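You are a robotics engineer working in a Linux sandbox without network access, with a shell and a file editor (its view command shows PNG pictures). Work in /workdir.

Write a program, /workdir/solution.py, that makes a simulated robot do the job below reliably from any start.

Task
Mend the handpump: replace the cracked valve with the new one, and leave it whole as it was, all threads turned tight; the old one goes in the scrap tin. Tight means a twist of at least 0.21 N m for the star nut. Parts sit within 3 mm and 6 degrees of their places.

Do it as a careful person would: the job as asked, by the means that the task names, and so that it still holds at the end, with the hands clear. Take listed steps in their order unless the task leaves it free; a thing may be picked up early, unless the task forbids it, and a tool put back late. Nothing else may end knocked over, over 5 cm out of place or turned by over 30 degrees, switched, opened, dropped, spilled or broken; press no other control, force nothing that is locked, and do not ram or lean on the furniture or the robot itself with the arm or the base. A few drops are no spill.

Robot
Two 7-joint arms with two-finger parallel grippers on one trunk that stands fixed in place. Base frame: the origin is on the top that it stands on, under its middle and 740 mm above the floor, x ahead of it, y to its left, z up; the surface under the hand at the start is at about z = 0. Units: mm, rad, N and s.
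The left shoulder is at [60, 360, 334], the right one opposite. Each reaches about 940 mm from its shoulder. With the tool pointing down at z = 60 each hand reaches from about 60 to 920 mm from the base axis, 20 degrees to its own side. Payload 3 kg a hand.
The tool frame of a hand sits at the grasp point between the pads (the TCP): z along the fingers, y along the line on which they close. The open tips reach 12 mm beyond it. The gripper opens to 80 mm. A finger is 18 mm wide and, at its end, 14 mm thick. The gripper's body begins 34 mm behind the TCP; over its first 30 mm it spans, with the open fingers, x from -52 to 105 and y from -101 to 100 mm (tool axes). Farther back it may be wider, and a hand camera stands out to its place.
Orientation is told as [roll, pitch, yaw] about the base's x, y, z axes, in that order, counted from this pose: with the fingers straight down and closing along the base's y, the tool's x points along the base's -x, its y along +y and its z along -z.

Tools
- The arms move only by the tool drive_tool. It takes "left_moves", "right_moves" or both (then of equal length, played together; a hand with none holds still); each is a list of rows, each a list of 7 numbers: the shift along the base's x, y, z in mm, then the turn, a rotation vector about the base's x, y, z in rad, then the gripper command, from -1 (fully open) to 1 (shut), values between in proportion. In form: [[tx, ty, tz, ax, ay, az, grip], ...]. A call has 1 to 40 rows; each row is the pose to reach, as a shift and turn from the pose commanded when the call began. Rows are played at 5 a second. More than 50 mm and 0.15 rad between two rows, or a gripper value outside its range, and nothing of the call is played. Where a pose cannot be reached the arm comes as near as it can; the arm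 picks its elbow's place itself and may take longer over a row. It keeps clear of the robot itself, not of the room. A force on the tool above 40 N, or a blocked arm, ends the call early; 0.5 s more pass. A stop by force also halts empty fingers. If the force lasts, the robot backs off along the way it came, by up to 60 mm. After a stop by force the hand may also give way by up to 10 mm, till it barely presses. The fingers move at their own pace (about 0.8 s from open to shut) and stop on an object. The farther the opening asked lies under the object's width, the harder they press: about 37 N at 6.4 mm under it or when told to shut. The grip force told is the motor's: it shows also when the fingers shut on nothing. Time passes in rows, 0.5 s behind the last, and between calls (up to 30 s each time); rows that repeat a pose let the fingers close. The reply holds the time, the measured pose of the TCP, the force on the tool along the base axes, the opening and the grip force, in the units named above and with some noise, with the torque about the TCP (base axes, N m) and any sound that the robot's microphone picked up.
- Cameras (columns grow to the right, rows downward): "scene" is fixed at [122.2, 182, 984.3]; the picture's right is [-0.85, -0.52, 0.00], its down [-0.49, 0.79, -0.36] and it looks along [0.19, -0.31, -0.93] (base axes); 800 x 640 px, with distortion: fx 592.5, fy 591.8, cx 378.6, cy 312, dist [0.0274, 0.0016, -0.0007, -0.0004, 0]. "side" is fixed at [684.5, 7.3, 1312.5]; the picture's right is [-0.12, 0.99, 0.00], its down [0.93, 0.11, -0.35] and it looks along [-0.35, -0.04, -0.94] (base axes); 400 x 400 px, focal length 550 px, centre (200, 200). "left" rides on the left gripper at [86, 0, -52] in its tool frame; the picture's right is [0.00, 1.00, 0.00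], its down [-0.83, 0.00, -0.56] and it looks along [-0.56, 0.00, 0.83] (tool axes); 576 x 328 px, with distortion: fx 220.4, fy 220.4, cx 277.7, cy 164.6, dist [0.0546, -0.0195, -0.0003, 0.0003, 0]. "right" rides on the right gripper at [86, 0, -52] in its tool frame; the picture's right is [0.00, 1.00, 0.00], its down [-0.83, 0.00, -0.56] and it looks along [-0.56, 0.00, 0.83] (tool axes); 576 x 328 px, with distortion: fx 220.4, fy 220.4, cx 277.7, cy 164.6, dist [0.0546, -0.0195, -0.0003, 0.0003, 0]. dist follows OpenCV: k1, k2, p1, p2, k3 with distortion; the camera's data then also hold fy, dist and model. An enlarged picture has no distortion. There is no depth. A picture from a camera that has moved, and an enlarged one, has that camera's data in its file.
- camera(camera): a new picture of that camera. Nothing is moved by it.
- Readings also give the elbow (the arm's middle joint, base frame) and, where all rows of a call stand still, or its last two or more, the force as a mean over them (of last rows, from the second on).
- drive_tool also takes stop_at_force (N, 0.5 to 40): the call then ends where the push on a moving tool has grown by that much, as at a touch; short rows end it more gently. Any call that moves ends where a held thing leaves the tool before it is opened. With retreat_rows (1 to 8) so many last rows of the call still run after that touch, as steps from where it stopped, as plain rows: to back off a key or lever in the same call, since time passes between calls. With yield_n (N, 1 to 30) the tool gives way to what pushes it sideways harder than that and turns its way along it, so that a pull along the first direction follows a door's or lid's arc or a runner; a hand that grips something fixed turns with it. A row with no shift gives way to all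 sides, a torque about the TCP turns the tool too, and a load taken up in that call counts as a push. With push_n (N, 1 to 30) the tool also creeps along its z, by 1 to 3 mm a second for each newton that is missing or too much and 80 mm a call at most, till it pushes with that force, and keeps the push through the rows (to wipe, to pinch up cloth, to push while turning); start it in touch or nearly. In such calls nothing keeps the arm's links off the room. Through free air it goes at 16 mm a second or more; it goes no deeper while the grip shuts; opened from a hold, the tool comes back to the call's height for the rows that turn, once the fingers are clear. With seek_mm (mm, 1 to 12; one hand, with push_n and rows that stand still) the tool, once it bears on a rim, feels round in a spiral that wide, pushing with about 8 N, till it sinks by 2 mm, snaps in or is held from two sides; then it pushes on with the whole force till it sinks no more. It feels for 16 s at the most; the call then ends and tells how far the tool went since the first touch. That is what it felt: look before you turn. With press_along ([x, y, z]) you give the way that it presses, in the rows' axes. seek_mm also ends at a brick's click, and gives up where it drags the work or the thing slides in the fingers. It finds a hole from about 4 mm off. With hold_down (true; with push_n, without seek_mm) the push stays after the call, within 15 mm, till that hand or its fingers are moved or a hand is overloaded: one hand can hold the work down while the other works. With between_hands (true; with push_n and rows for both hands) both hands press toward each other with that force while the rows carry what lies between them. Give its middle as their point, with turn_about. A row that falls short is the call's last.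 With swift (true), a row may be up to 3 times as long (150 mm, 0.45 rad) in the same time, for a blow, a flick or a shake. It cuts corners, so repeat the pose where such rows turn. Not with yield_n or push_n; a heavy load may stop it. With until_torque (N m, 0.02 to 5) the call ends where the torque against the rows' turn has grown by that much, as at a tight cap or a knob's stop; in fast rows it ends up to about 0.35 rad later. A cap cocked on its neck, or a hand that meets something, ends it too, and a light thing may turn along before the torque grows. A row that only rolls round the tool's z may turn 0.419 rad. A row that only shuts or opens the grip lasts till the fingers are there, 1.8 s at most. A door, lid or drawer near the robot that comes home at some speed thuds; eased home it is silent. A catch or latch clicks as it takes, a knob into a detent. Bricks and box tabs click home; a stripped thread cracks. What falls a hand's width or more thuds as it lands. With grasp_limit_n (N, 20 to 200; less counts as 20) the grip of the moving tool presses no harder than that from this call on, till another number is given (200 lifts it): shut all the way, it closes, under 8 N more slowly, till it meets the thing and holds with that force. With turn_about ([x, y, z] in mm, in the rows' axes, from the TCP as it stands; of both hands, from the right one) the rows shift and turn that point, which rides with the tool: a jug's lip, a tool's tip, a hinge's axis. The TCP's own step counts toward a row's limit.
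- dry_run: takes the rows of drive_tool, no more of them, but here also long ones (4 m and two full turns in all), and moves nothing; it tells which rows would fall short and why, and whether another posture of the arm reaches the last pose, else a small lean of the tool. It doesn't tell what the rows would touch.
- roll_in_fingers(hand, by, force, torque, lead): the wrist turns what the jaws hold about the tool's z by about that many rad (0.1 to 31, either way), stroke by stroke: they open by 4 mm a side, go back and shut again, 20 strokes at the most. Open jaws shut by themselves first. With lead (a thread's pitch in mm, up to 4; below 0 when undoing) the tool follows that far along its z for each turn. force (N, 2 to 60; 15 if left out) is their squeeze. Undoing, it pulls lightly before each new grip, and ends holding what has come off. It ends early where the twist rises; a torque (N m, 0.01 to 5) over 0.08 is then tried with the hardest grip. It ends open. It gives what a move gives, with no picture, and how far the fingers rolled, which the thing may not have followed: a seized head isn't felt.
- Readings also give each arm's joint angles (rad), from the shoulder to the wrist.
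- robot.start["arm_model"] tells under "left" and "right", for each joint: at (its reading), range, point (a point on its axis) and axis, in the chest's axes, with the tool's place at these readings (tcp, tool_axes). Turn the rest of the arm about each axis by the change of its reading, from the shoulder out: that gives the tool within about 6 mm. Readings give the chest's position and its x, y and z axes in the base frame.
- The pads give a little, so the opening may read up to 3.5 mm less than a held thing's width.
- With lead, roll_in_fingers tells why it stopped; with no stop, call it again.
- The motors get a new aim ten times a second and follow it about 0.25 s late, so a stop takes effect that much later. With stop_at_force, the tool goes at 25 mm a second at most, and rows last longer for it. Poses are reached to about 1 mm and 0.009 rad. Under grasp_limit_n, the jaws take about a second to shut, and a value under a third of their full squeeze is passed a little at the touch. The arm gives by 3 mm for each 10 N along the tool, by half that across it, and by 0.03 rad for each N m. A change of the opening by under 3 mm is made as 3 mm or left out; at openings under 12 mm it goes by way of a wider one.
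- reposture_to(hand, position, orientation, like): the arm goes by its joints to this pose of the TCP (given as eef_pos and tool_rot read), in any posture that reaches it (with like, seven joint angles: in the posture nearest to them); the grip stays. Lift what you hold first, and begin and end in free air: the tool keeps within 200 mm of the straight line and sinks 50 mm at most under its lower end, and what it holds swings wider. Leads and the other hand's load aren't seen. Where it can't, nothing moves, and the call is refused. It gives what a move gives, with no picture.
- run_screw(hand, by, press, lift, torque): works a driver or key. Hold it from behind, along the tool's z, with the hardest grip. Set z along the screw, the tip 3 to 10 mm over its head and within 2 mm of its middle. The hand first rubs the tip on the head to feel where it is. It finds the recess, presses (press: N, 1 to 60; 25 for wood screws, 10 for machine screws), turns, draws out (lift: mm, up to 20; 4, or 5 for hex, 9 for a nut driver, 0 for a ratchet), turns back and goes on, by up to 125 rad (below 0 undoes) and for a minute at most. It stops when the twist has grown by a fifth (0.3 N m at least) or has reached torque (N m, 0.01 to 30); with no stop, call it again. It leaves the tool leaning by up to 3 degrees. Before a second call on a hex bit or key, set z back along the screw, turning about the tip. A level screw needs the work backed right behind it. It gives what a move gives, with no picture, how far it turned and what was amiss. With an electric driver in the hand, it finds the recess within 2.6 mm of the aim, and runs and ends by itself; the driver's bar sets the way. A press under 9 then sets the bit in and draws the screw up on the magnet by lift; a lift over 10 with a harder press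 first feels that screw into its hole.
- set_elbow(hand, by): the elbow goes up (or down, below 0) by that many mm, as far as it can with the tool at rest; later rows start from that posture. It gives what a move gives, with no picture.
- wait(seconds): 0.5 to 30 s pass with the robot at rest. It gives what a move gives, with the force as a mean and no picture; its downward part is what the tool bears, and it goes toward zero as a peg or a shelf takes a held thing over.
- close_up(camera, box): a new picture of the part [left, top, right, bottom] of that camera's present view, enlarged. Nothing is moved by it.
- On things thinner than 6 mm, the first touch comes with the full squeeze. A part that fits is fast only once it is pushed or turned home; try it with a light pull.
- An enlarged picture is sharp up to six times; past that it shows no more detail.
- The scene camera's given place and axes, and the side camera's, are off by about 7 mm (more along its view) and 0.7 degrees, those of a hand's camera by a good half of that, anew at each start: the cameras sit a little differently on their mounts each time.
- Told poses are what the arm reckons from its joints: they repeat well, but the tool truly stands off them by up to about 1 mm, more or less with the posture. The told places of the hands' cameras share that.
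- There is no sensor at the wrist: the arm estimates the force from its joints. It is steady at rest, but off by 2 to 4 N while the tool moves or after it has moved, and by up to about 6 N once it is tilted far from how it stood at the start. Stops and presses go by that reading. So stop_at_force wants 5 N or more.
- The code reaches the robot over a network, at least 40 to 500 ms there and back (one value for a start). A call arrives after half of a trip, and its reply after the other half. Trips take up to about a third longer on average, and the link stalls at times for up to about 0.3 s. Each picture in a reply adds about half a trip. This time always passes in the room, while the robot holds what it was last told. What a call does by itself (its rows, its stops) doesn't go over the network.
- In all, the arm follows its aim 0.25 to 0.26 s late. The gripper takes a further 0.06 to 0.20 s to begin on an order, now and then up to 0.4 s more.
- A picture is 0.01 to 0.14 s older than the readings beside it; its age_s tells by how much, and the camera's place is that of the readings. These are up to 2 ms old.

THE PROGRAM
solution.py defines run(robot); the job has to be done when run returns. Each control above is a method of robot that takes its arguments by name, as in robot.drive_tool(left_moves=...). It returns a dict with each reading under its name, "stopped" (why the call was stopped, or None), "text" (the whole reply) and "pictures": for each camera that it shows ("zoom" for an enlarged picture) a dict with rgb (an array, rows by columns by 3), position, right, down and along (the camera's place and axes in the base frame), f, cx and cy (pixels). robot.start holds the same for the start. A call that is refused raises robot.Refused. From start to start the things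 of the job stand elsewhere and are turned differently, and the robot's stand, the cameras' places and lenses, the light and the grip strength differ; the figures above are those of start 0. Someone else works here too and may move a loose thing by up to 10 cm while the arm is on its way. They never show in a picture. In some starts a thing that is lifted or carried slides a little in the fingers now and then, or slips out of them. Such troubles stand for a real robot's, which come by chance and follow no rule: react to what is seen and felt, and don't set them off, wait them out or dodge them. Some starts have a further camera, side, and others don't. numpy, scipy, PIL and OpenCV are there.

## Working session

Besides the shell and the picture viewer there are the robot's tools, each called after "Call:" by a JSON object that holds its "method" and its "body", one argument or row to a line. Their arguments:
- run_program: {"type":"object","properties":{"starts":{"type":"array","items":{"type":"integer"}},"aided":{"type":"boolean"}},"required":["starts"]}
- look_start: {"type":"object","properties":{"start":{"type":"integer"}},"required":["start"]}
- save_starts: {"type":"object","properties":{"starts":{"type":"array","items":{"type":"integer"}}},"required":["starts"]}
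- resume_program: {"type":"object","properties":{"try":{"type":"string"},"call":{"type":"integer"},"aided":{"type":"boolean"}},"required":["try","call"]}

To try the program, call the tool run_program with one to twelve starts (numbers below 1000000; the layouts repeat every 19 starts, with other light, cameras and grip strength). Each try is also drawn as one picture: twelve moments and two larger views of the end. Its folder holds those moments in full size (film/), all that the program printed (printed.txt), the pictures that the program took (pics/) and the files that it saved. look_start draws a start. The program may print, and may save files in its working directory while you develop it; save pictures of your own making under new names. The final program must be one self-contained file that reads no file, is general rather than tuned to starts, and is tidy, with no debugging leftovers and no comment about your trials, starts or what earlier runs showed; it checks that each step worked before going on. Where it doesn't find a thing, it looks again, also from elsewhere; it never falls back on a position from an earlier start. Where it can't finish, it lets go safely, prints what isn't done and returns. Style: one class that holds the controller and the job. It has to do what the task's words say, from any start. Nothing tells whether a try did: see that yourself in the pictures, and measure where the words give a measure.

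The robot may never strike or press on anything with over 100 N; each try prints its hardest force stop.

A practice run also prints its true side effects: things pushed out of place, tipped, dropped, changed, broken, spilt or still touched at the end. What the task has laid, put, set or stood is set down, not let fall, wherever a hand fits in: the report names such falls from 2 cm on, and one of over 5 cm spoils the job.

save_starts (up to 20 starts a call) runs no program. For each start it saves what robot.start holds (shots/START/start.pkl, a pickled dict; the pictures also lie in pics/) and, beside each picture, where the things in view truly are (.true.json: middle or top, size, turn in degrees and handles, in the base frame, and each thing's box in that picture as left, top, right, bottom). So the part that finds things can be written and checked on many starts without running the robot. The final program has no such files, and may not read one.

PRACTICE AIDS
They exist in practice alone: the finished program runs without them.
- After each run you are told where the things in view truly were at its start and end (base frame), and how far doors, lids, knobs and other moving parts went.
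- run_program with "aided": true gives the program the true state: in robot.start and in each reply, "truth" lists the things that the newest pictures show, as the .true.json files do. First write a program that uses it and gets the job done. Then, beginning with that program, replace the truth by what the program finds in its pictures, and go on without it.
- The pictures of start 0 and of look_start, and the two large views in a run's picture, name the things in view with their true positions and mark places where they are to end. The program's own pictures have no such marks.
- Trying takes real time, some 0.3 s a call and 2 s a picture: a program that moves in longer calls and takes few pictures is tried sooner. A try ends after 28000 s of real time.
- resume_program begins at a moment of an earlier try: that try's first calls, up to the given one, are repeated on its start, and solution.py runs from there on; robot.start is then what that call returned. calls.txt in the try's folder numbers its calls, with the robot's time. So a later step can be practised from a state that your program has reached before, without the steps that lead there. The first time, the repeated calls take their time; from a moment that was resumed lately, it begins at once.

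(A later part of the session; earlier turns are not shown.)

```bash
cd /workdir; sed -n 880,1395p dev/core.py
```

```text
    def survey(self):
        """Raises the hands, learns how their cameras sit, and finds the things of the job."""
        for hand in SIDE:
            self.move(hand, self.pose[hand] + UP * max(0, 345 - self.pose[hand][2]), gap=80)
            self.travel(hand, high_pose(hand, *LOOKOUTS[0]))
        self.overview = [self.view(hand) for hand in SIDE]
        for view in self.overview:
            self.calibrate(view["hand"], [view])
        self.find("pump", "leaflet")
        self.note_pump(self.where.pop("pump"))
        self.find("tin", "new valve")

    def note_pump(self, at):
        self.where["base"] = at
        for name in ("barrel", *self.threaded):
            self.where[name] = self.home(name)

    def home(self, name):
        """A part's place in the whole pump."""
        if name.endswith("nut"):
            side = SIDE[name.split()[0]] * np.sign(self.where["base"][1, 1])
            return self.where["base"] @ frame([0, STUD_Y * side, NUT_Z])
        return self.where["base"] @ frame([0, 0, BARREL_Z if name == "barrel" else SEAT_Z])

    def check_load(self, hand, swung=0.0):
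        """Measures how the held part sits in the fingers, where it may have slid or swung."""
        name, held, width = self.load[hand]
        views = self.close_views(hand, name, tool_frame(self.pose[hand]) @ held) or [self.view(hand)]
        axes = turn(self.pose[hand][3], 0, self.pose[hand][5])
        self.load[hand] = name, self.fit_load(name, held, views, axes, swung), width

    def fit_load(self, name, held, views, axes, swung):
        """A held part's frame in the tool. A slide is likelier than a swing, and that than any other change."""
        tool, (ahead, across, up), size = views[0]["tool"], axes.T, SHAPES[name]["size"]
        at, pivot, fits = tool @ held, put(np.linalg.inv(held), PAD), []
        slides = np.pad([3 * up, size / 100 * ahead, 0.4 * across], ((0, 0), (0, 3)))
        swings = np.pad([0.06 * across, 0.04 * at[:3, 2] * (name == "barrel"), 0.01 * ahead], ((0, 0), (3, 0)))
        angles = np.linspace(0, swung, 1 + int(abs(swung) / 0.15))
        for doubt, moves, angles in ((0, slides, [0]), (0.05, np.vstack([slides, swings]), angles),
                                     (0.1, tumbling(size / 12, 0.15), [*angles, -0.4, 0.4])):
            if doubt < 0.1 or max(fit[0] for fit in fits) < 0.6:
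                seeds = [nudge(at, np.array([*-slide * size * up, *angle * across]), put(tool, PAD))
                         for slide in (0, 0.1, 0.2, 0.35) for angle in angles]
                for start in (at, self.match(name, views, seeds, moves, tries=40 * len(moves), pivot=pivot)[0][2]):
                    found, share = self.refine(name, views, start, moves, pivot)
                    fits.append((share - doubt, found))
        share, at = max(fits, key=lambda fit: fit[0])
        return np.linalg.inv(tool) @ at if share > 0.3 else held

    # ------------------------------------------------------------ picking and placing

    def is_bare(self, points):
        """Whether the first pictures show nothing but table at the points."""
        tones = [sample(view["tone"], project(view, points[None]), 9)[0] for view in self.overview]
        return np.any([(np.abs(tone) < [0.1, 0.12, 0.9]).all(1) for tone in tones], axis=0).mean() > 0.95

    def elbow_room(self, name, at):
        """How far a part that stands there is from the other things, less what it needs."""
        points = put(at, SKINS[name][::3])
        least = distance(points, self.things(name)) - 40
        need = 185 if name == "barrel" else 115
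        for other in ("base", "tin", "new valve", "old valve", "barrel"):
            if other != name and other in self.where:
                least = min(least, np.linalg.norm(at[:2, 3] - self.where[other][:2, 3]) - max(need, 150 * (other == "barrel")))
        return least

    def spots(self, name, start):
        """Free places on the table for a part, the best first: near, in the open, and with nothing on the way."""
        found, model, base = [], SHAPES[name], self.where["base"]
        low, foot = self.things(name, "base", "barrel", "robot"), model["solids"][0]["points"][::4] * [1, 1, 0] @ base[:3, :3].T
        for x, y in itertools.product(range(150, 511, 20), range(-440, 441, 20)):
            at = frame([x, y, 0], base[:3, :3])
            if self.elbow_room(name, at) > 0 and self.is_bare(np.vstack([
                    ring(share * (model["size"] + 25), 0, x, y, 12) for share in (0.3, 0.65, 1)])):
                line = np.linspace([*start[:2], 12], [x, y, 12], 10)
                apart = np.linalg.norm(line[:, :2] - base[:2, 3], axis=1)
                crossing = 2.5 * (distance((line[2:, None] + foot).reshape(-1, 3), low) < 12) + 6 * (apart.min() < min(apart[0] - 8, 130))
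                found.append((np.hypot(x - start[0], y - start[1]) / 100 + max(0, 300 - x) / 60 + crossing, at))
        spots = []
        for cost, at in sorted(found, key=lambda item: item[0]):
            if all(np.linalg.norm(at[:2, 3] - other[:2, 3]) > 50 for _, other in spots):
                spots.append((cost, at))
        return spots

    def target(self, name, goal):
        if goal == "tin":
            return self.where["tin"] @ frame([0, 0, TIN_FLOOR])
        return self.home(name) @ frame([0, 0, THREAD * name.endswith("nut")])

    def has_arrived(self, name, goal):
        at = self.where[name]
        if goal == "aside":
            return slant(at) < 0.05 and at[2, 3] < 3 and self.elbow_room(name, at) > -20
        off = np.linalg.inv(self.where["tin"] if goal == "tin" else self.home(name)) @ at
        if goal == "tin":
            return (np.abs(middle(SHAPES[name], off)) < [40, 25, 24]).all()
        return np.linalg.norm(off[:3, 3]) < 2.6 and slant(off) < 0.07 and (name != "barrel" or abs(heading(off)) < 0.07)

    def swing(self, hand):
        """The yaws between which a hand turns its nut, clockwise end first."""
        inner = wrap(2 * heading(self.where["base"])) / 2 - SIDE[hand] * rad(91)
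        return sorted([inner, inner - SIDE[hand] * STROKE])

    def leanings(self, name, held, start, goal):
        """(cost, tilt, roll) to put down a held part: upright, so that it falls upright, or lying as it was taken."""
        upright, barrel = upright_tilt(held), name == "barrel"
        if goal == "tin":
            options = [(0, upright, 0), (0, wrap(upright + np.pi), 0)]
        elif goal == "pump":
            options = [(0, upright, 0)] if abs(upright) < (0.3 if barrel else 0.65) else []
        else:
            shorts = (0, 0.12, 0.24) if barrel else np.arange(0, 3, 0.12)
            options = [(8 * short, upright - np.sign(upright) * short, 0) for short in shorts
                       if short == 0 or abs(upright) - short > 0.55]
            if barrel and slant(tool_frame(start) @ held) > 0.6:
                options.append((15, *start[4:]))
        return [option for option in options if abs(option[1]) < 1.4]

    def placing_yaws(self, hand, name, goal, at, stood, tilt):
        """The yaws at which a hand may set down a part that would stand so at a yaw of 0."""
        if name == "barrel" and (goal == "pump" or abs(tilt) < 0.2 > slant(stood)):
            return heading(at) - heading(stood) + np.arange(-2, 3, 2 if goal == "pump" else 1) * np.pi
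        if name.endswith("nut") and goal == "pump":
            return self.swing(hand)[1:] if name.startswith(hand) and abs(tilt - NUT_TILT) < 0.2 else []
        return -SIDE[hand] * rad(np.arange(-150, 256, 30 if goal == "aside" else 15))

    def end_grip(self, at):
        """(strain, pose) of the easiest grip that takes a lying barrel from its top end."""
        yaw, point = np.arctan2(at[1, 2], at[0, 2]), put(at, [0, 0, 120])
        poses = [pad_pose(point, yaw + k * np.pi, 0.7 if k % 2 else -0.7) for k in range(-2, 3) if k % 2 or at[2, 2] > -0.15]
        return min(((self.strain(hand, pose), pose) for hand in SIDE for pose in poses), key=lambda grip: grip[0])

    def placings(self, hand, name, held, width, start, goal, spots):
        """Ways to put down a part that is held at the start pose: (cost, its frame, the hand's pose), best first."""
        model, things, options, gap = SHAPES[name], self.things(name), [], clear_gap(name, width)
        for extra, tilt, roll in self.leanings(name, held, start, goal):
            foot = self.target(name, goal)[:3, 3] if goal == "pump" else np.zeros(3)
            level, group = holding_pose(model, held, foot, 0, tilt, roll), []
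            stood = tool_frame(level) @ held
            if self.crowding(level, gap, []) == np.inf:
                continue
            for cost, at in spots if goal == "aside" else [(0, self.target(name, goal))]:
                for yaw in self.placing_yaws(hand, name, goal, at, stood, tilt):
                    pose = np.array([*at[:3, 3] + turn(yaw) @ (level[:3] - foot), yaw, tilt, roll])
                    effort = self.strain(hand, pose) + (1 if name == "barrel" else 0.4) * abs(yaw - start[3])
                    if name == "barrel" and slant(stood) > 0.6 and effort < np.inf:
                        effort += 2 * self.end_grip(tool_frame(pose) @ held)[0] + 2 * self.rng.random()
                    group.append((extra + cost + effort, at, pose))
            options += sorted(group, key=lambda option: option[0])[:60]

        def tightness(at, pose):
            laid = tool_frame(pose) @ held
            apart = distance(put(laid, SKINS[name]), things) if goal == "aside" else FAR
            poses = [pose] + ([self.end_grip(laid)[1]] if name == "barrel" and slant(laid) > 0.6 else [])
            return sum(self.crowding(pose, gap, things) for pose in poses) + (FAR - apart) / 20 if apart > 15 else np.inf
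        return cheapest(options, tightness)

    def grasps(self, name, goal):
        """Ways to take a part, best first: (cost, hand, pose, height, width, the best poses to put it at the goal)."""
        at, model, options, sequels = self.where[name], SHAPES[name], [], {}
        spots = self.spots(name, middle(model, at))[:16] if goal == "aside" else None
        tilts = rad([0, 12.5, 25] if slant(at) < 0.1 else np.arange(-60, 61, 7.5))
        for (rank, (height, width)), (yaw, roll), tilt in itertools.product(enumerate(model["grips"]), jaw_lines(at), tilts):
            pose = pad_pose(put(at, [0, 0, height]), yaw, tilt, roll)
            askew = abs(turn(yaw, 0, roll)[:, 1] @ at[:3, 0]) * (name == "barrel")
            options += [(self.strain(hand, pose) + 8 * askew + 1.5 * min(rank, 2), hand, pose, height, width, []) for hand in SIDE]

        def further_cost(hand, pose, height, width, ends):
            gap = min(80, width + 22)
            if distance(put(tool_frame(pose), np.vstack([PALM, finger_points(gap)])), [(model, at)]) < 2.5:
                return np.inf
            cost, held = self.crowding(pose, gap, self.things(name)), np.linalg.inv(tool_frame(pose)) @ at
            if cost == np.inf:
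                return cost
            key = (hand, height, round(pose[3]), round(upright_tilt(held) / 0.13), round(2 * held[1, 0]) * (name == "barrel"))
            if key not in sequels:
                sequels[key] = list(itertools.islice(self.placings(hand, name, held, width, pose, goal, spots), 4))
            ends += [end for total, _, end in sequels[key] if total < sequels[key][0][0] + 3]
            return cost + (sequels[key][0][0] if ends else np.inf)
        return cheapest(options, further_cost)

    def can_go_on(self, hand, way, pose, ends):
        """Whether the arm, having gone the way to the pose, can go on to one of the end poses."""
        return any(IN_REACH in self.dry_run(hand, way + [pose, pose + 100 * UP, end + 80 * UP, end]) for end in ends)

    def pick(self, name, goal):
        """Takes a part and lifts it, after two looks at it; returns without it if it is not where it was."""
        at, above = self.where[name], 70 if name == "barrel" else 110
        plans = (itertools.islice(self.grasps(name, plan), 60) for plan in dict.fromkeys((goal, "aside")))
        for _, hand, pose, height, width, ends in itertools.chain.from_iterable(plans):
            self.make_way_for(hand)
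            way = self.route(hand, backed(pose, above), [pose])
            if way and (slant(at) < 0.3 or self.can_go_on(hand, way, pose, ends)):
                break
        else:
            del self.where[name]
            raise RuntimeError("no hand can take the " + name)
        self.travel(hand, backed(pose, above), way)
        views = []
        for length in (above, 40):
            self.move(hand, backed(pose, length), gap=min(80, width + 22), step=20, rest=1)
            views += self.close_views(hand, name, self.where[name])
            if not self.confirm(name, views):
                self.move(hand, backed(pose, above))
                del self.where[name]
                return
            new = self.where[name]
            shift = put(new, [0, 0, height]) - put(at, [0, 0, height])
            if np.linalg.norm(shift) > 8 or new[:3, 2] @ at[:3, 2] < 0.98:
                return
            spin = wrap(heading(new) - heading(at)) if name == "barrel" and slant(at) < 0.1 else 0
            pose, at = pose + [*shift, spin, 0, 0], new
        if not self.move(hand, backed(pose, 35), pose, step=5, rest=1, stop_at_force=15):
            del self.where[name]
            raise RuntimeError("the hand met something on its way down to the " + name)
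        del self.where[name]
        if abs(self.grip(hand, 0) - width + 1) > (4 if slant(at) < 0.1 else 9):
            raise RuntimeError("the jaws did not shut on the " + name)
        self.load[hand] = name, gripped(pose, at, height), width
        rise = 44 if slant(at) < 0.1 else 30 + 0.9 * SHAPES[name]["size"]
        if not self.move(hand, pose + rise * UP, step=6, rest=2):
            del self.load[hand]
            raise RuntimeError("the %s does not lift" % name)
        self.check_load(hand, pose[4] - upright_tilt(self.load[hand][1]) if name == "barrel" else 0)

    def place(self, hand, goal):
        """Carries the held part to the goal, or aside if it cannot go there as it is held, and sets it down."""
        name, held, width = self.load[hand]
        model, way = SHAPES[name], None
        self.make_way_for(hand)
        for goal in dict.fromkeys((goal, "aside")):
            spots = self.spots(name, self.pose[hand]) if goal == "aside" else None
            above = {"aside": 24, "tin": 60, "pump": 26 if name.endswith("nut") else 44}[goal]
            for _, at, pose in self.placings(hand, name, held, width, self.pose[hand], goal, spots):
                way = self.route(hand, pose + above * UP, [pose])
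                if way:
                    break
            if way:
                break
        else:
            raise RuntimeError("there is no way to put down the " + name)
        self.travel(hand, pose + above * UP, way)
        if goal == "tin":
            if not self.confirm("tin", [self.view(hand)]):
                del self.where["tin"]
                return
            at = self.target(name, goal)
            if np.linalg.norm(at[:2, 3] - pose[:2]) > 25:
                return
        for attempt in range(3):
            pose = self.line_up(hand, at, pose, above, goal == "pump")
            high = self.touch_down(hand, pose)
            if goal == "pump" and high > 2.8 and (attempt or name.endswith("nut")):
                high = self.feel_in(hand, pose)
            if high < (2.8 if goal == "pump" else 9 + model["size"] / 5):
                break
            self.move(hand, pose + above * UP, step=8)
        else:
            self.refusals[name] = True
            raise RuntimeError("the %s does not go down into its place" % name)
        if name.endswith("nut") and goal == "pump":
            self.catch_thread(hand)
        else:
            self.let_go(hand)

    def line_up(self, hand, at, pose, above, exact):
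        """Looks at the load and brings it right over its place; returns the pose that sets it down."""
        for _ in range(3):
            before = upright_tilt(self.load[hand][1])
            self.check_load(hand)
            name, held, _ = self.load[hand]
            swing = wrap(upright_tilt(held) - before)
            if abs(swing) > 0.2:
                raise RuntimeError("the %s has swung in the fingers" % name)
            yaw, tilt, roll = pose[3:] + [0, swing, 0]
            if name == "barrel" and exact:
                yaw += wrap(heading(at) - heading(tool_frame([0, 0, 0, yaw, tilt]) @ held))
            pose = holding_pose(SHAPES[name], held, at[:3, 3], yaw, tilt, roll)
            moved = np.abs((pose + above * UP - self.pose[hand]) * [1, 1, 0.3, 60, 60, 60]).max()
            self.move(hand, pose + above * UP, step=8, rest=1)
            if moved < 2 or not exact:
                break
        return pose

    def feel_in(self, hand, pose):
        """Feels round for the hole with a part that bears on a rim; returns its height above the pose."""
        self.play(hand, [(self.pose[hand], 0)] * 2, push_n=8, seek_mm=4, press_along=[0, 0, -1])
        self.take_reading(hand)
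        return self.pose[hand][2] - pose[2]

    def let_go(self, hand):
        """Opens the hand, draws it off, and looks whether the part stands as it was put."""
        name, held, width = self.load.pop(hand)
        at = tool_frame(self.pose[hand]) @ held
        self.grip(hand, clear_gap(name, width))
        self.where[name], views = self.levelled(name, at), []
        for length in (45, 50):
            self.move(hand, backed(self.pose[hand], length), step=15, rest=1)
            views += self.close_views(hand, name, at)
        if not self.confirm(name, views):
            del self.where[name]

    def recover(self, trouble=None):
        """Looks how the loads sit now; opens and raises each hand that holds nothing and is low."""
        if trouble:
            print("Trouble: %s." % trouble)
        for hand in SIDE:
            if hand in self.load:
                self.check_load(hand)
            elif self.pose[hand][2] < 300:
                self.grip(hand, min(80, max(self.gap(hand) + 12, 45)))
                for _ in range(3):
                    if self.room([backed(self.pose[hand], 40)], PALM) > 3:
                        self.move(hand, backed(self.pose[hand], 40), step=10)

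    def bring(self, name, goal):
        """Gets a part aside, into the tin or onto the pump, whatever becomes of it on the way."""
        self.refusals = {}
        for _ in range(24):
            hand = next((hand for hand, load in self.load.items() if load[0] == name), None)
            try:
                missing = [other for other in ("tin", name)[:1 if hand else 2] if other not in self.where]
                if missing:
                    self.find(*missing)
                elif hand:
                    self.place(hand, "aside" if self.refusals.pop(name, False) else goal)
                elif name in self.threaded or self.has_arrived(name, goal):
                    return
                else:
                    self.pick(name, goal)
            except (RuntimeError, self.robot.Refused) as trouble:
                self.recover(trouble)
        raise RuntimeError("the %s could not be put in its place" % name)

    # ------------------------------------------------------------ the nuts

    def nut_pose(self, hand, rise, yaw):
        """The pose that holds a nut that stands so far up its stud."""
        return pad_pose(put(self.home(hand + " nut"), [0, 0, NUT["grips"][0][0] + rise]), yaw, NUT_TILT)

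    def stroke(self, hand, rise, start, end, squeeze=0):
        """Steps that let go of the nut at the end yaw, swing back, take it and turn it to there."""
        arc = [self.nut_pose(hand, rise, yaw) for yaw in np.linspace(start, end, 4)]
        return [(pose, 39) for pose in arc[::-1] + arc[:1]] + [(pose, squeeze) for pose in arc + arc[-1:]]

    def work(self, hand, steps):
        """Plays strokes. After a stop it lets go and returns gently to their last pose."""
        if self.play(hand, steps, swift=True):
            return True
        self.grip(hand, 42)
        self.move(hand, steps[-1][0], step=5)
        return False

    def is_fast(self, hand):
        """Whether the held nut resists a light pull."""
        pose = self.pose[hand]
        self.move(hand, pose + 2.8 * UP, rest=2)
        fast = self.tool(hand)[2, 3] - pose[2] < 1.7 or self.now[hand + "_wrist_force"][2] < -4.5
        if fast:
            self.move(hand, pose)
        return fast

    def sight_nut(self, hand):
        """Comes down to above a nut, with looks at the pump that set the camera and the arm's reckoning right."""
        name, views = hand + " nut", [view for view in self.overview if view["hand"] == hand]
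        over = self.nut_pose(hand, 160, np.mean(self.swing(hand)))
        self.grip(hand, 60)
        for pose in (over + [0, 0, 0, SIDE[hand] * 0.8, -NUT_TILT, 0], over + [0, 0, 0, -SIDE[hand] * 0.5, -NUT_TILT, 0], over - 115 * UP):
            if self.go(hand, pose):
                self.move(hand, pose)
                views += [self.view(hand)] + [view for view in [self.view(hand, middle(NUT, self.home(name)), 45)] if view]
                seen = self.calibrate(hand, views, self.where["base"])
                if len(self.threaded) == 2:
                    self.note_pump(frame([*seen[:2, 3], 0], seen[:3, :3]))
                shift = (self.home(name) - seen @ np.linalg.inv(self.where["base"]) @ self.home(name))[:3, 3]
                self.shift[hand] += shift
                self.take_reading(hand, frame(shift) @ self.aim[hand])
                for view in views:
                    view["tool"], view["eye"] = frame(shift) @ view["tool"], frame(shift) @ view["eye"]

    def undo(self, hand):
        """Turns a nut off its stud and ends holding it."""
        name, (clockwise, anticlockwise) = hand + " nut", self.swing(hand)
        self.make_way_for(hand)
        self.sight_nut(hand)
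        self.travel(hand, self.nut_pose(hand, 40, (clockwise + anticlockwise) / 2))
        if not self.move(hand, self.nut_pose(hand, 25, clockwise), self.nut_pose(hand, 0, clockwise), gap=46, step=5, stop_at_force=15):
            raise RuntimeError("the hand met something on its way down to the " + name)
        if abs(self.grip(hand, 0) - 30) > 3:
            raise RuntimeError("the jaws did not shut on the " + name)
        self.move(hand, *[self.nut_pose(hand, 0, yaw) for yaw in np.linspace(clockwise, anticlockwise, 7)[1:]])
        done = 1
        while self.gap(hand) > 35 or self.is_fast(hand):
            if done > 2 * STROKES:
                raise RuntimeError("the %s does not come off" % name)
            count = int(np.clip(STROKES - 2 - done, 1, 4))
            self.work(hand, [step for k in range(done + 1, done + count + 1)
                             for step in self.stroke(hand, THREAD * min(1, k / STROKES), clockwise, anticlockwise)])
            done += count
        self.threaded.remove(name)
        del self.where[name]
        pose = self.nut_pose(hand, THREAD, anticlockwise)
        self.load[hand] = name, np.linalg.inv(tool_frame(pose)) @ self.target(name, "pump"), 31
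        try:
            self.move(hand, pose + 14 * UP, step=4)
            self.move(hand, self.nut_pose(hand, 30, (clockwise + anticlockwise) / 2) + [0, 18 * SIDE[hand], 0, 0, 0, 0], step=15)
        except RuntimeError as trouble:
            self.recover(trouble)

    def catch_thread(self, hand):
        """Turns the nut that bears on its stud, under a light push, till it resists a pull."""
        name, (clockwise, anticlockwise) = self.load.pop(hand)[0], self.swing(hand)
        centre = self.home(name)[:3, 3]
        pose = self.pose[hand] - 1.5 * UP
        arc = [np.array([*(centre + turn(angle) @ (pose[:3] - centre)), pose[3] + angle, *pose[4:]]) for angle in np.linspace(0, -STROKE, 7)]
        self.move(hand, *arc, arc[-1] + 1.5 * UP)
        for _ in range(10):
            if self.gap(hand) < 35 and self.is_fast(hand):
                self.threaded.add(name)
                self.where[name] = self.target(name, "pump")
                return
            self.move(hand, self.nut_pose(hand, THREAD, clockwise), step=2)
            steps = self.stroke(hand, THREAD, anticlockwise, clockwise)
            self.work(hand, steps[:6] + [(pose - 1.5 * UP, gap) for pose, gap in steps[5:]] + steps[-1:])
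            if self.gap(hand) < 25:
                raise RuntimeError("the %s has fallen off its stud" % name)
        self.load[hand] = name, np.linalg.inv(tool_frame(self.pose[hand])) @ self.target(name, "pump"), 31
        self.refusals[name] = True
        self.move(hand, self.pose[hand] + 20 * UP, step=4)
        raise RuntimeError("the %s does not catch its thread" % name)

    def twist(self, hand):
        return -float(self.tool(hand)[:3, 2] @ self.now[hand + "_wrist_torque"]) / np.cos(NUT_TILT)

    def tighten(self, hand):
        """Runs a started nut down with a light grip, then turns it by small steps till it is tight."""
        name, (clockwise, anticlockwise) = hand + " nut", self.swing(hand)
        self.grip(hand, 39)
        self.move(hand, self.nut_pose(hand, THREAD, clockwise), step=3)
        for done in range(1, STROKES - 4, 4):
            self.work(hand, [step for k in range(done + 1, done + 5)
                             for step in self.stroke(hand, THREAD * (1 - k / STROKES), anticlockwise, clockwise, 27)])
        twists = [0.0]
        for _ in range(24):
            self.work(hand, self.stroke(hand, 0, anticlockwise, clockwise)[:5])
            for yaw in np.linspace(anticlockwise, clockwise, 4)[1:]:
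                self.grip(hand, 0)
                self.move(hand, self.nut_pose(hand, 0, yaw), rest=1)
                held = self.twist(hand)
                self.grip(hand, 39)
                twists.append(held - self.twist(hand))
                if twists[-1] > TIGHT + 2 * TWIST_ERROR or min(twists[-2:]) > TIGHT + TWIST_ERROR:
                    return self.leave_nut(hand)
        raise RuntimeError("the %s does not come tight" % name)

    def leave_nut(self, hand):
        """Draws the hand off a tight nut and looks whether that is down on the flange."""
        name, yaw = hand + " nut", np.mean(self.swing(hand))
        self.grip(hand, 46)
        self.move(hand, self.nut_pose(hand, 0, yaw), self.nut_pose(hand, 40, yaw), step=12, rest=1)
        self.where[name] = self.home(name)
        views, lift = self.close_views(hand, name, self.where[name]), np.eye(6)[2:3] * 3
        at, share = self.refine(name, views, self.match(name, views, [self.where[name]], lift)[0][2], lift)
        if share > 0.4 and at[2, 3] > NUT_Z + 2:
            raise RuntimeError("the %s is tight before it is down" % name)

    # ------------------------------------------------------------ the job

    def steps(self):
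        yield "finding the things", self.survey
        for hand in SIDE:
            yield "undoing the %s nut" % hand, lambda hand=hand: self.undo(hand)
            yield "laying the %s nut aside" % hand, lambda hand=hand: self.bring(hand + " nut", "aside")
        yield "lifting off the barrel", lambda: self.bring("barrel", "aside")
        yield "putting the cracked valve in the tin", self.scrap_valve
        yield "seating the new valve", lambda: self.bring("new valve", "pump")
        yield "putting the barrel back", lambda: self.bring("barrel", "pump")
        for hand in SIDE:
            yield "starting the %s nut" % hand, lambda hand=hand: self.bring(hand + " nut", "pump")
            yield "tightening the %s nut" % hand, lambda hand=hand: self.tighten(hand)

    def scrap_valve(self):
        self.where["old valve"] = self.home("old valve")
        self.bring("old valve", "tin")

    def mend(self):
        steps = list(self.steps())
        try:
            while steps:
                steps[0][1]()
                print("Done: %s." % steps.pop(0)[0])
        except (RuntimeError, self.robot.Refused) as trouble:
            print("Stopped: %s. Not done: %s." % (trouble, "; ".join(text for text, _ in steps)))
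        self.clear_away()

    def clear_away(self):
        """Sets down what is still held and takes the hands out of the way."""
        for action in (self.lay_aside, self.lay_down_here, lambda hand: self.recover(), self.stand_by):
            for hand in SIDE:
                try:
                    action(hand)
                except (RuntimeError, self.robot.Refused) as trouble:
                    print("While clearing away: %s." % trouble)

    def lay_aside(self, hand):
        if hand in self.load:
            self.place(hand, "aside")

    def lay_down_here(self, hand):
        if hand in self.load:
            self.move(hand, self.pose[hand] * (1 - UP), step=5, stop_at_force=10)
            self.let_go(hand)


def run(robot):
    Mender(robot).mend()
```

```bash
cd /workdir/dev; cat tail.py; cat rec.py; cat t6.py; cat s_drop.py
```

```text
# ================================================================ practice only
import pickle, time, traceback, copy
TRUE = {"barrel": "pump barrel", "old valve": "cracked valve", "new valve": "new valve", "left nut": "star nut",
        "right nut": "star nut", "tin": "scrap tin", "pump": "pump barrel", "base": "pump barrel", "leaflet": "leaflet"}


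def brief(at):
    return "%s h%.1f s%.1f" % (at[:3, 3].round(1).tolist(), np.degrees(heading(at)), np.degrees(slant(at)))


class Spy:
    def __init__(self, robot):
        self.r, self.start, self.Refused, self.t, self.cpu = robot, robot.start, robot.Refused, 0, time.process_time()
        self.n = 0

    def __getattr__(self, name):
        def call(**kw):
            cpu = time.process_time() - self.cpu
            if cpu > 2.5:
                print("   cpu %.1f" % cpu)
            out = getattr(self.r, name)(**kw)
            self.n += 1
            self.last = out
            self.t, self.cpu = out.get("time", self.t), time.process_time()
            if name == "dry_run" and "every row is in reach" not in out["text"]:
                print("   dry:", out["text"][:60], "...", out["text"][-90:].replace("\n", " "))
            if name != "dry_run" and (out.get("stopped") or "sound" in out.get("text", "").lower() or "seek_mm" in kw):
                hand = "left" if "left_moves" in kw else "right"
                print("   #%d t%.0f %s stop: %s | F %s | %s" % (self.n, self.t, hand, (out.get("stopped") or "")[:90].replace("the force on the tool changed by as much as was asked", "touch")[:75], out.get(hand + "_wrist_force"),
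                      [l for l in out["text"].split("\n") if "sound" in l.lower() or "seek" in l.lower() or "felt" in l.lower()]))
            return out
        return call


class Dev(Mender):
    def __init__(self, robot):
        self.pics, self.cases, self.shares = [], [], []
        super().__init__(Spy(robot))

    def say(self, *text):
        print("#%d t%.0f" % (self.robot.n, self.robot.t), *text)

    def view(self, hand, point=None, radius=0.0):
        view = super().view(hand, point, radius)
        if view:
            view["id"] = len(self.pics)
            self.pics.append(dict(hand=hand, pic=self.robot.last["pictures"][hand if point is None else "zoom"], tool=view["tool"],
                                  gap=self.gap(hand), load=view["load"], truth=self.robot.last.get("truth", []), call=self.robot.n))
        return view

    def case(self, kind, views, **more):
        self.cases.append(copy.deepcopy(dict(kind=kind, views=[v["id"] for v in views], where=self.where, load=self.load,
                                             mount=self.mount, shift=self.shift, threaded=self.threaded, pose=self.pose, call=self.robot.n, **more)))
        return self.cases[-1]

    def error(self, name, at):
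        seen = [t for p in self.pics[-3:] for t in p["truth"] if t["name"] == TRUE[name]]
        if not seen or name == "leaflet":
            return ""
        model = SHAPES["barrel" if name in ("pump", "base") else name]
        centre = put(at, model["middle"] * [0, 0, 1] + ([-20.5, 0, 0] if model is BARREL else 0) + np.array([0, 0, 54 * (name in ("pump", "base"))]))
        seen = [t for t in self.pics[-1]["truth"] if t["name"] == TRUE[name]] or seen
        t = min(seen, key=lambda t: np.linalg.norm(centre - t["centre"]))
        return "err %s true yaw %s tilt %s" % ((centre - t["centre"]).round(1).tolist(), t.get("yaw"), t.get("tilt"))

    def calibrate(self, hand, views, pump=None):
        case = self.case("calibrate", views, hand=hand, pump=pump)
        at = case["out"] = super().calibrate(hand, views, pump)
        self.say("calibrate", hand, (np.linalg.inv(CAMERA) @ self.mount[hand])[:3, 3].round(1), np.degrees(cv2.Rodrigues((np.linalg.inv(CAMERA) @ self.mount[hand])[:3, :3])[0].ravel()).round(2), "shift", self.shift[hand].round(1),
                 *([brief(at), self.error("pump", at)] if pump is not None else []))
        return at

    def rough_places(self, name, views):
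        case = self.case("rough", views, name=name)
        found = case["out"] = super().rough_places(name, views)
        self.say("rough", name, [brief(at) for at in found[:2]])
        return found

    def exact_place(self, name, views, rough):
        case = self.case("exact", views, name=name, rough=rough)
        at, share = case["out"] = super().exact_place(name, views, rough)
        self.say("exact", name, len(views), brief(at), "share %.2f" % share, self.error(name, at))
        return at, share

    def refine(self, *args, **kw):
        at, share = super().refine(*args, **kw)
        self.shares.append(round(float(share), 2))
        return at, share

    def confirm(self, name, views):
        case = self.case("confirm", views, name=name)
        self.shares = []
        ok = super().confirm(name, views)
        case["out"] = ok, self.where[name]
        self.say("confirm", name, ok, brief(self.where[name]), self.shares, self.error(name, self.where[name]))
        return ok

    def check_load(self, hand, *args, **kw):
        case, n, before = self.case("load", [], hand=hand, args=args), len(self.pics), self.load[hand][1]
        self.shares = []
        out = super().check_load(hand, *args, **kw)
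        case["views"], case["out"] = list(range(n, len(self.pics))), self.load[hand][1]
        name, held, _ = self.load[hand]
        tool = tool_frame(self.pose[hand])
        self.say("load", name, brief(tool @ held), "moved", ((tool @ held)[:3, 3] - (tool @ before)[:3, 3]).round(1), self.shares, self.error(name, tool @ held))
        return out

    def travel(self, hand, goal, way=None):
        self.say("travel", hand, goal[:3].round(), np.degrees(goal[3:]).round(), "via", [p[:3].round().tolist() for p in (way or [])[:-1]])
        return super().travel(hand, goal, way)

    def touch_down(self, hand, pose):
        high = super().touch_down(hand, pose)
        self.say("touch_down high %.1f" % high, self.now[hand + "_wrist_force"])
        return high

    def feel_in(self, hand, pose):
        high = super().feel_in(hand, pose)
        self.say("feel_in high %.1f" % high, (self.pose[hand] - pose)[:2].round(1), self.now["text"][:300])
        return high

    def is_fast(self, hand):
        fast = super().is_fast(hand)
        print("fast" if fast else "FREE", end=" ")
        return fast

    def twist(self, hand):
        value = super().twist(hand)
        print("%.2f" % value, end=" " if self.gap(hand) < 35 else " | ")
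        return value

    def dump(self):
        pickle.dump(dict(pics=self.pics, cases=self.cases, table=self.table_tone, mount=self.mount), open("rec.pkl", "wb"))


def script(job):
    job.mend()

#SCRIPT

def run(robot):
    job = Dev(robot)
    try:
        script(job)
    except Exception:
        print("FAILED", traceback.format_exc())
    finally:
        job.say("end")
        job.dump()
        print("\n" * 3000)
import pickle,numpy as np,copy,importlib
import core
from core import *
from show import *
np.set_printoptions(suppress=True,linewidth=170)
class Run:
    def __init__(s,name):
        s.d=pickle.load(open(f'/workdir/runs/{name}/rec.pkl','rb')); s.cases=s.d['cases']; s.pics=s.d['pics']; s.name=name
    def view(s,i,mount=None):
        p=s.pics[i]; v=read_picture(p['pic']); h=p['hand']
        return dict(v,hand=h,tool=p['tool'],eye=p['tool']@(mount or s.d['mount'])[h],tone=v['tone']-s.d['table'][h],fingers=fingers(p['gap']),truth=p['truth'],gap=p['gap'],id=i,load=p.get('load'))
    def job(s,c,final=False):
        m=Mender.__new__(Mender); m.rng=np.random.default_rng(0); c=copy.deepcopy(c)
        for k in('where','load','mount','shift','pose','threaded'): setattr(m,k,c[k])
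        if final: m.mount=s.d['mount']
        m.overview=[s.view(i,m.mount) for i in (0,1)]
        return m,[s.view(i,m.mount) for i in c['views']]
    def of(s,kind,name=None): return [c for c in s.cases if c['kind']==kind and (name is None or c.get('name')==name)]
def brief(at): return "%s h%.1f s%.1f" % (at[:3, 3].round(1).tolist(), np.degrees(heading(at)), np.degrees(slant(at)))
# planning with stand-in perception
import sys,time,json,pickle,numpy as np
from core import *
from fake import Fake
np.set_printoptions(suppress=True,linewidth=170)
class F(Fake):
    def drive_tool(s,**kw):
        out=super().drive_tool(**kw)
        for h in SIDE:
            if h+'_moves' in kw:
                g=40*(1-kw[h+'_moves'][-1][6]); s.st[h+'_finger_gap']=max(g,s.width) if g<s.width else g
                if kw.get('stop_at_force')==8:
                    s.st[h+'_eef_pos'][2]+=12; return dict(s.st,stopped='touch')
        return dict(s.st,stopped=None)
class P(Mender):
    verbose=True
    def survey(s):
        tr={t['name']:t for t in s.robot.tr}
        for f in ('left','right','side'):
            try: tr.update({t['name']:t for t in json.load(open(f'/workdir/shots/{s.robot.k}/pics/000_{f}.true.json'))['things']})
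            except FileNotFoundError: pass
        b=tr['pump barrel']['centre']; s.note_pump(frame([b[0]+20,b[1],0]))
        s.where['tin']=frame([*tr['pump scrap']['top'][:2],0],turn(rad(tr['pump scrap']['yaw'])))
        s.where['new valve']=frame([*tr['new valve']['centre'][:2],0])
        l=tr['leaflet']; s.where['leaflet']=frame([*l['centre'][:2],0],turn(rad(l['yaw']+90)))@frame([-96.5,0,0])
        for h in SIDE: s.pose[h]=high_pose(h,*LOOKOUTS[0]); s.aim[h]=tool_frame(s.pose[h]); s.robot.st[h+'_eef_pos']=s.pose[h][:3].tolist(); s.robot.st[h+'_tool_rot']=[0,0,s.pose[h][3]]
        s.now=dict(s.robot.st)
    def is_bare(s,p): return np.abs(p[:,1]).max()<540 and distance(p+[0,0,1],s.things())>10
    def view(s,*a): return None
    def close_views(s,*a): return []
    def confirm(s,*a): return True
    def check_load(s,*a): pass
    def sight_nut(s,h): s.grip(h,60); s.travel(h,s.nut_pose(h,45,np.mean(s.swing(h))))
    def leave_nut(s,h): s.grip(h,46); s.move(h,s.nut_pose(h,40,np.mean(s.swing(h)))); s.where[h+' nut']=s.home(h+' nut')
    def undo(s,h): s.robot.width=30; s.fast=False; super().undo(h)
    def catch_thread(s,h): s.fast=True; super().catch_thread(h)
    def is_fast(s,h): return s.fast
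    def twist(s,h): return float(s.gap(h)<35)
    def pick(s,name,goal): s.robot.width=SHAPES[name]['grips'][0][1]-1; super().pick(name,goal)
    def grasps(s,name,goal):
        t=time.time(); first=True
        for o in super().grasps(name,goal):
            if first and (time.time()-t>5 or name=='new valve'): print('\n  grasps',name,goal,'%.1fs'%(time.time()-t),round(o[0],1),o[1][0],o[2][:3].round(),np.degrees(o[2][3:]).round(),o[3])
            first=False
            yield o
        if first: print('NO GRASP',name,goal)
    def route(s,hand,goal,then=()):
        t=time.time(); out=super().route(hand,goal,then)
        if (hand in s.load and then and 'valve' not in s.load[hand][0] and abs(goal[0]-s.where['base'][0,3])+abs(goal[1]-s.where['base'][1,3])>80) or out is None: print(hand[0],(s.load.get(hand) or ['-'])[0][:5],*goal[:3].round().astype(int),'|',*np.degrees(goal[3:]).round().astype(int),'z',out and max(int(p[2]) for p in out),len(out or []),end='; ')
        return out
if __name__=='__main__':
  for n in sys.argv[1:]:
    r=F(int(n)); r.k=n; r.width=0; t=time.time(); print('=====',n); 
    import builtins,core; core.print=lambda *a:None if a[0].startswith('Done') else builtins.print(*a)
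    P(r).mend(); print('cpu %.0f robot %.0f'%(time.time()-t,r.st['time']))
class Dev(Dev):
    drops = {}

    def travel(self, hand, goal, way=None):
        name = self.load[hand][0] if hand in self.load else None
        if not self.drops.get(name):
            return super().travel(hand, goal, way)
        share, way = self.drops[name].pop(), way or self.route(hand, goal)
        path = trace([self.pose[hand], *way], 25, 0.135)
        k = max(0, min(int(share * len(path)), len(path) - 3))
        width = self.load.pop(hand)[2]
        self.say("DROP", name, hand, path[k][:3].round(), "to", goal[:3].round())
        self.play(hand, [(p, 0) for p in path[:k]] + [(p, width + 8) for p in path[k:k + 4]])
        self.robot.wait(seconds=1.5)
        raise RuntimeError("dropped")

    def twist(self, hand):
        print("\n  TW", hand, "gap %.1f" % self.gap(hand), "yaw %.1f/%.1f" % (np.degrees(self.now[hand + "_tool_rot"][2]), np.degrees(self.pose[hand][3])),
              self.now[hand + "_wrist_torque"], self.now[hand + "_wrist_force"], self.now[hand + "_finger_force"], end=" ")
        return super().twist(hand)

    def loosen(self, hand):
        cw, acw = self.swing(hand)
        self.make_way_for(hand)
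        self.travel(hand, self.nut_pose(hand, 40, cw))
        self.move(hand, self.nut_pose(hand, 0, cw), gap=46, step=5, rest=2)
        print("LOOSEN", hand)
        self.twist(hand)
        self.grip(hand, 0)
        self.twist(hand)
        for a in np.cumsum([2] * 6 + [4] * 6):
            self.move(hand, self.nut_pose(hand, 0, cw + rad(a)), rest=2)
            self.twist(hand)
        self.grip(hand, 46)
        self.twist(hand)
        self.move(hand, self.nut_pose(hand, 40, cw), step=10)


def script(job):
    rng = np.random.default_rng(int(abs(job.now["left_eef_pos"][0] * 10)))
    steps = list(job.steps())

    def attempt(text, act):
        n = job.robot.n
        try:
            act()
            print("Done: %s. (%d calls)" % (text, job.robot.n - n))
            return True
        except RuntimeError as trouble:
            print("Stopped: %s: %s" % (text, trouble))

    def barrel(goal):
        job.drops["barrel"] = [rng.uniform(0.05, 0.6) if goal == "aside" else rng.uniform(0.1, 0.9)]
        job.bring("barrel", goal)
    plan = steps[:8] + [("barrel back", lambda: barrel("pump")), ("barrel aside", lambda: barrel("aside")), ("barrel back", lambda: barrel("pump"))] + steps[9:]
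    for text, act in plan:
        if not attempt(text, act):
            break
    else:
        for hand in SIDE:
            job.loosen(hand)
    job.clear_away()
```

```bash
cd /workdir/dev; cat t7.py; cat show.py; cat dl.py; cat sm.py; ls ../runs | tail -30; grep -h "TW \|LOOSEN" ../runs/023_start2/printed.txt | tail -30 | cut -c1-160
```

```text
# replays recorded perception cases: t7.py kinds run...
from rec import *
import sys,time
TRUE = {"barrel": "pump barrel", "old valve": "cracked valve", "new valve": "new valve", "left nut": "star nut","right nut": "star nut", "tin": "scrap tin", "pump": "pump barrel", "leaflet": "leaflet"}
BIAS=np.zeros(3)
def err(name,at,views):
    seen=[t for v in views[::-1] for t in v['truth'] if t['name']==TRUE[name]]
    if not seen or name=='leaflet': return ''
    model=SHAPES['barrel' if name=='pump' else name]
    c=put(at,model['middle']*[0,0,1]+([-20.5,0,0] if model is BARREL else 0)+np.array([0,0,54*(name=='pump')]))
    t=min(seen,key=lambda t:np.linalg.norm(c-t['centre'])); return 'err %s tilt %s'%((c-t['centre']-BIAS).round(1),t.get('tilt'))
if __name__=='__main__':
  kinds=sys.argv[1].split(','); lim=int(sys.argv[2])
  for run in sys.argv[3:]:
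    r=Run(run); cnt={}
    b=[t['centre'] for p in r.pics[:4] for t in p['truth'] if t['name']=='pump barrel']
    BIAS=(r.cases[-1]['where']['base'][:3,3]-b[0]-[19.7,0,0])*[1,1,0] if b else np.zeros(3)
    for k,c in enumerate(r.cases):
        name=c.get('name') or (c['load'][c['hand']][0] if c['kind']=='load' else '')
        if c['kind'] not in kinds and c['kind']+':'+name not in kinds: continue
        cnt[c['kind'],name]=cnt.get((c['kind'],name),0)+1
        if cnt[c['kind'],name]>lim: continue
        m,views=r.job(c); t=time.time(); log=[]
        om,orf=m.match,m.refine
        def mt(*a,**k): o=om(*a,**k); log.append('a%.2f'%o[0][1]); return o
        def rf(*a,**k): o=orf(*a,**k); log.append('s%.2f'%o[1]); return o
        m.match,m.refine=mt,rf
        if c['kind']=='confirm': ok=m.confirm(name,views); out=(ok,brief(m.where[name]),err(name,m.where[name],views),*log)
        if c['kind']=='rough': f=m.rough_places(name,views); out=[brief(a)+' '+err(name,a,views) for a in f[:2]]
        if c['kind']=='exact': at,sh=m.exact_place(name,views,c['rough']); out=(len(views),brief(at),round(sh,2),err(name,at,views))
        if c['kind']=='load':
            m.close_views=lambda *a:views; m.check_load(c['hand'],*c['args']); at=views[0]['tool']@m.load[c['hand']][1]; out=(brief(at),err(name,at,views),*log)
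        print(run[4:],k,c['kind'],name,*out,'%.1fs'%(time.time()-t))
import cv2,numpy as np,core
from core import *
def rgb_of(view): return np.ascontiguousarray((cv2.cvtColor(view['lab'],cv2.COLOR_Lab2BGR).clip(0,1)*255).astype(np.uint8))
def draw(view,things,k=1,im=None,col=(0,255,255)):
    if im is None: im=cv2.resize(rgb_of(view),None,fx=k,fy=k,interpolation=cv2.INTER_CUBIC)
    for model,at in things:
        try: p,_=edge_points(model,at,view,[t for t in things if t[1] is not at]+[(view['fingers'],view['tool'])])
        except Exception: continue
        for q in project(view,put(at,p)): cv2.circle(im,tuple(int(x) for x in ((q+0.5)*k-0.5)*8),8,col,-1,shift=3)
    return im
def evid(view,ev=None):
    ev=colour_evidence(view['tone']) if ev is None else ev; pal=np.array([[0,0,0],[0,200,0],[0,0,255],[0,160,255],[40,60,120],[255,200,200],[0,0,0]])
    return (np.einsum('chw,cd->hwd',ev.clip(0),pal)).clip(0,255).astype(np.uint8)
def mont(ims,cols,out,w=None):
    w=w or ims[0].shape[1]; ims=[cv2.resize(i,(w,w*328//576),interpolation=cv2.INTER_AREA) for i in ims]
    while len(ims)%cols: ims.append(np.zeros_like(ims[0]))
    cv2.imwrite(out,np.vstack([np.hstack(ims[i:i+cols]) for i in range(0,len(ims),cols)]))
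# dl.py RUN [from-pattern] [width] [max]: compact log from a pattern on
import sys,re
L=[re.sub(r' +',' ',l.replace('np.float64','').replace('.0,',',').replace('.0]',']').replace('. ',' ').replace('.]',']')).strip() for l in open(f'/workdir/runs/{sys.argv[1]}/printed.txt') if l.strip()]
pat=sys.argv[2] if len(sys.argv)>2 else 'DROP'; w=int(sys.argv[3]) if len(sys.argv)>3 else 150; mx=int(sys.argv[4]) if len(sys.argv)>4 else 40
k=next((i for i,l in enumerate(L) if re.search(pat,l)),0); out=[];dry=0
for l in L[k:]:
    if l.startswith('dry:'): dry+=1; continue
    if l.startswith('cpu') and float(l.split()[1])<15: continue
    if re.search(r'travel \w+ \[ ?4\d\d -?\d00 345\]',l) or ('stop:' in l and 'touch' in l): continue
    l=l.replace('true yaw','y').replace("'",'')
    if 'rough' in l: l=l[:l.find(',',l.find(' s'))] if l.count(' s')>1 else l
    if dry: l='(dry %d) '%dry+l; dry=0
    if not out or out[-1]!=l[:w]: out.append(l[:w])
print('=====',sys.argv[1]); print('\n'.join(out[:mx]))
# sm.py RUNPREFIX: notable lines of each try
import sys,glob,re
for d in sorted(sum((glob.glob(f'/workdir/runs/{p}*') for p in sys.argv[1:]),[]),key=lambda s:(s.split('/')[-1][:3],int(s.split('start')[-1]))):
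    L=[l for l in open(d+'/printed.txt').read().split('\n') if l.strip()]
    out=[];dry=0;found=False;last=None;rep=0
    for l in L:
        l=re.sub(r' +',' ',l.replace('np.float64','')); k=None
        n=re.match(r' ?#(\d+)',l); n='#'+n.group(1) if n else ''
        if 'finding the things' in l and 'Done' in l: found=True
        if ' dry:' in l: dry+=1
        elif re.search('Trouble|Stopped|FAILED|Error|While clearing',l): k=l[l.find('Trouble') if 'Trouble' in l else 0:][:130]
        elif 'confirm' in l and 'False' in l: k=l[:60]+l[l.find('err'):][:25]
        elif 'exact' in l and (found or float(re.search(r'share ([\d.]+)',l).group(1))<0.5): k=l[:140]
        elif ' load ' in l:
            mv=[float(x) for x in re.search(r'moved \[([^\]]*)\]',l).group(1).split()]; sh=max(float(x) for x in re.findall(r'\[([\d., ]+)\]',l[l.find('moved'):])[-1].split(',')) if re.search(r'\] \[[\d., ]+\]',l) else 0
            sh=max(eval(re.search(r'\] (\[[\d., ]+\])',l).group(1)))
            if max(map(abs,mv))>2.5 or sh<0.6: k='%s slide %s %s sh %.2f %s'%(n,l.split(' load ')[1].split(' [')[0],mv,sh,re.search(r' s[\d.]+',l).group(0))
        elif 'touch_down high' in l and abs(float(l.split('high ')[1].split()[0]))>2.5: k=n+' high '+l.split('high ')[1].split()[0]
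        elif 'feel_in' in l: k=n+' feel'+l.split('feel_in')[1].split('time')[0]
        elif ' stop: ' in l and 'touch' not in l and 'it sank' not in l: k=l[:150]
        elif ' | ' in l and 'stop' not in l and re.match(r'-?\d',l):
            t=[float(p.split()[0])-float(p.split()[1]) for p in l.split(' | ')[:-1]]; k='tw(%d) '%len(t)+' '.join('%.2f'%x for x in t[-3:])+(' '+l[l.find('Stopped'):][:100] if 'Stopped' in l else '')
        if k:
            if k==last: rep+=1
            else: out.append(k.strip())
            last=k
    print('==',d.split('/')[-1],'dry',dry,'done',sum(l.count('Done:') for l in L),L[-1][-12:],'|',' ; '.join(out[:40]))
019_start6
019_start7
019_start8
020_start10
020_start15
020_start16
020_start17
020_start18
020_start19
020_start2
020_start4
021_start10
021_start15
021_start16
021_start17
021_start18
021_start19
021_start2
021_start4
022_start0
022_start1
022_start3
023_start10
023_start15
023_start16
023_start17
023_start18
023_start19
023_start2
023_start4
  TW right gap 30.0 yaw 90.9/90.9 [-0.19, 0.44, 0.37] [0.2, 0.7, 2.5] 32.9 0.17 
  TW right gap 29.8 yaw 92.4/92.9 [-0.16, 0.51, 0.0] [-0.6, 0.8, 3.4] 32.8 -0.24 
  TW right gap 29.8 yaw 94.3/94.9 [-0.29, 0.36, -0.15] [-3.1, -1.7, 5.0] 32.6 -0.33 
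  TW right gap 30.0 yaw 96.1/96.9 [-0.07, -0.28, -0.55] [-0.3, -0.8, 2.7] 33.2 -0.43 
  TW right gap 30.0 yaw 97.8/98.9 [-0.1, -0.37, -0.56] [-3.1, 1.5, 2.9] 32.6 -0.40 
  TW right gap 30.0 yaw 100.0/100.9 [-0.24, -0.34, -0.42] [-3.8, 1.9, 2.5] 32.9 -0.29 
  TW right gap 29.8 yaw 102.0/102.9 [0.06, -0.42, -0.57] [-4.2, 0.8, 2.1] 33.0 -0.37 
  TW right gap 29.8 yaw 106.2/106.9 [-0.33, 0.08, -0.35] [-2.5, 1.6, 1.2] 33.5 -0.43 
  TW right gap 29.8 yaw 110.0/110.9 [-0.38, 0.23, -0.19] [-5.0, -1.2, 6.3] 33.4 -0.35 
  TW right gap 29.8 yaw 114.4/114.9 [-0.43, 0.59, -0.15] [-1.7, 0.6, 2.3] 32.9 -0.48 
  TW right gap 29.8 yaw 118.3/118.9 [0.26, -0.25, -0.22] [-2.0, -1.0, 1.2] 33.5 -0.06 
  TW right gap 29.8 yaw 122.3/122.9 [0.16, -0.2, -0.04] [-0.7, 2.4, 1.5] 33.3 0.08 
  TW right gap 29.8 yaw 126.4/126.9 [-0.49, 0.34, 0.06] [-1.3, -1.4, 6.7] 33.0 -0.21 
  TW right gap 45.8 yaw 126.4/126.9 [-0.06, 0.03, 0.13] [0.1, 0.8, 1.9] 0.0 0.10 | #560 t1238 travel right [ 440. -500.  345.] [60.  0.  0.] via [[277.0, -23.0,
LOOSEN left
  TW left gap 45.8 yaw -136.1/-136.1 [0.15, 0.08, 0.03] [0.4, -0.5, -1.3] 0.0 0.11 | 
  TW left gap 29.8 yaw -136.0/-136.1 [-0.33, -0.2, 0.19] [-0.1, -1.6, -1.4] 33.0 0.01 
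  TW left gap 29.8 yaw -134.9/-134.1 [0.4, 0.19, -0.42] [0.6, -0.6, -0.4] 33.4 -0.22 
  TW left gap 29.8 yaw -132.8/-132.1 [-0.25, -0.47, -0.05] [-1.4, -0.6, -0.5] 32.9 -0.29 
  TW left gap 29.8 yaw -130.8/-130.1 [0.51, 0.22, -0.47] [1.2, -2.3, 0.6] 32.9 -0.23 
  TW left gap 29.8 yaw -128.6/-128.1 [-0.13, -0.38, -0.04] [-0.9, -2.8, -0.2] 32.3 -0.22 
  TW left gap 29.8 yaw -126.7/-126.1 [-0.07, -0.31, 0.04] [-0.3, -3.2, 0.0] 32.7 -0.10 
  TW left gap 29.8 yaw -124.6/-124.1 [-0.03, -0.38, 0.03] [-0.5, -2.8, -0.4] 33.6 -0.13 
  TW left gap 29.8 yaw -120.5/-120.1 [-0.05, -0.43, 0.12] [-0.5, -1.9, -0.2] 32.1 -0.07 
  TW left gap 29.8 yaw -116.4/-116.1 [0.6, 0.3, -0.22] [1.0, -2.0, 0.6] 33.4 0.03 
  TW left gap 29.8 yaw -112.5/-112.1 [0.55, 0.22, -0.17] [0.9, -1.2, 0.1] 33.0 0.02 
  TW left gap 29.8 yaw -108.1/-108.1 [0.28, -0.22, 0.05] [-1.2, -0.7, -0.3] 33.0 -0.01 
  TW left gap 29.8 yaw -104.4/-104.1 [-0.11, 0.23, 0.08] [0.5, 0.4, 0.0] 33.0 0.17 
  TW left gap 29.8 yaw -100.4/-100.1 [-0.01, 0.08, -0.04] [-0.5, -0.1, 0.2] 32.7 -0.00 
  TW left gap 45.6 yaw -100.2/-100.1 [0.07, -0.12, 0.0] [-1.2, 0.0, -0.6] 0.1 -0.05 | #588 t1278 travel left [440. 500. 345.] [-60.   0.   0.] via [[352.0, 195.
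```

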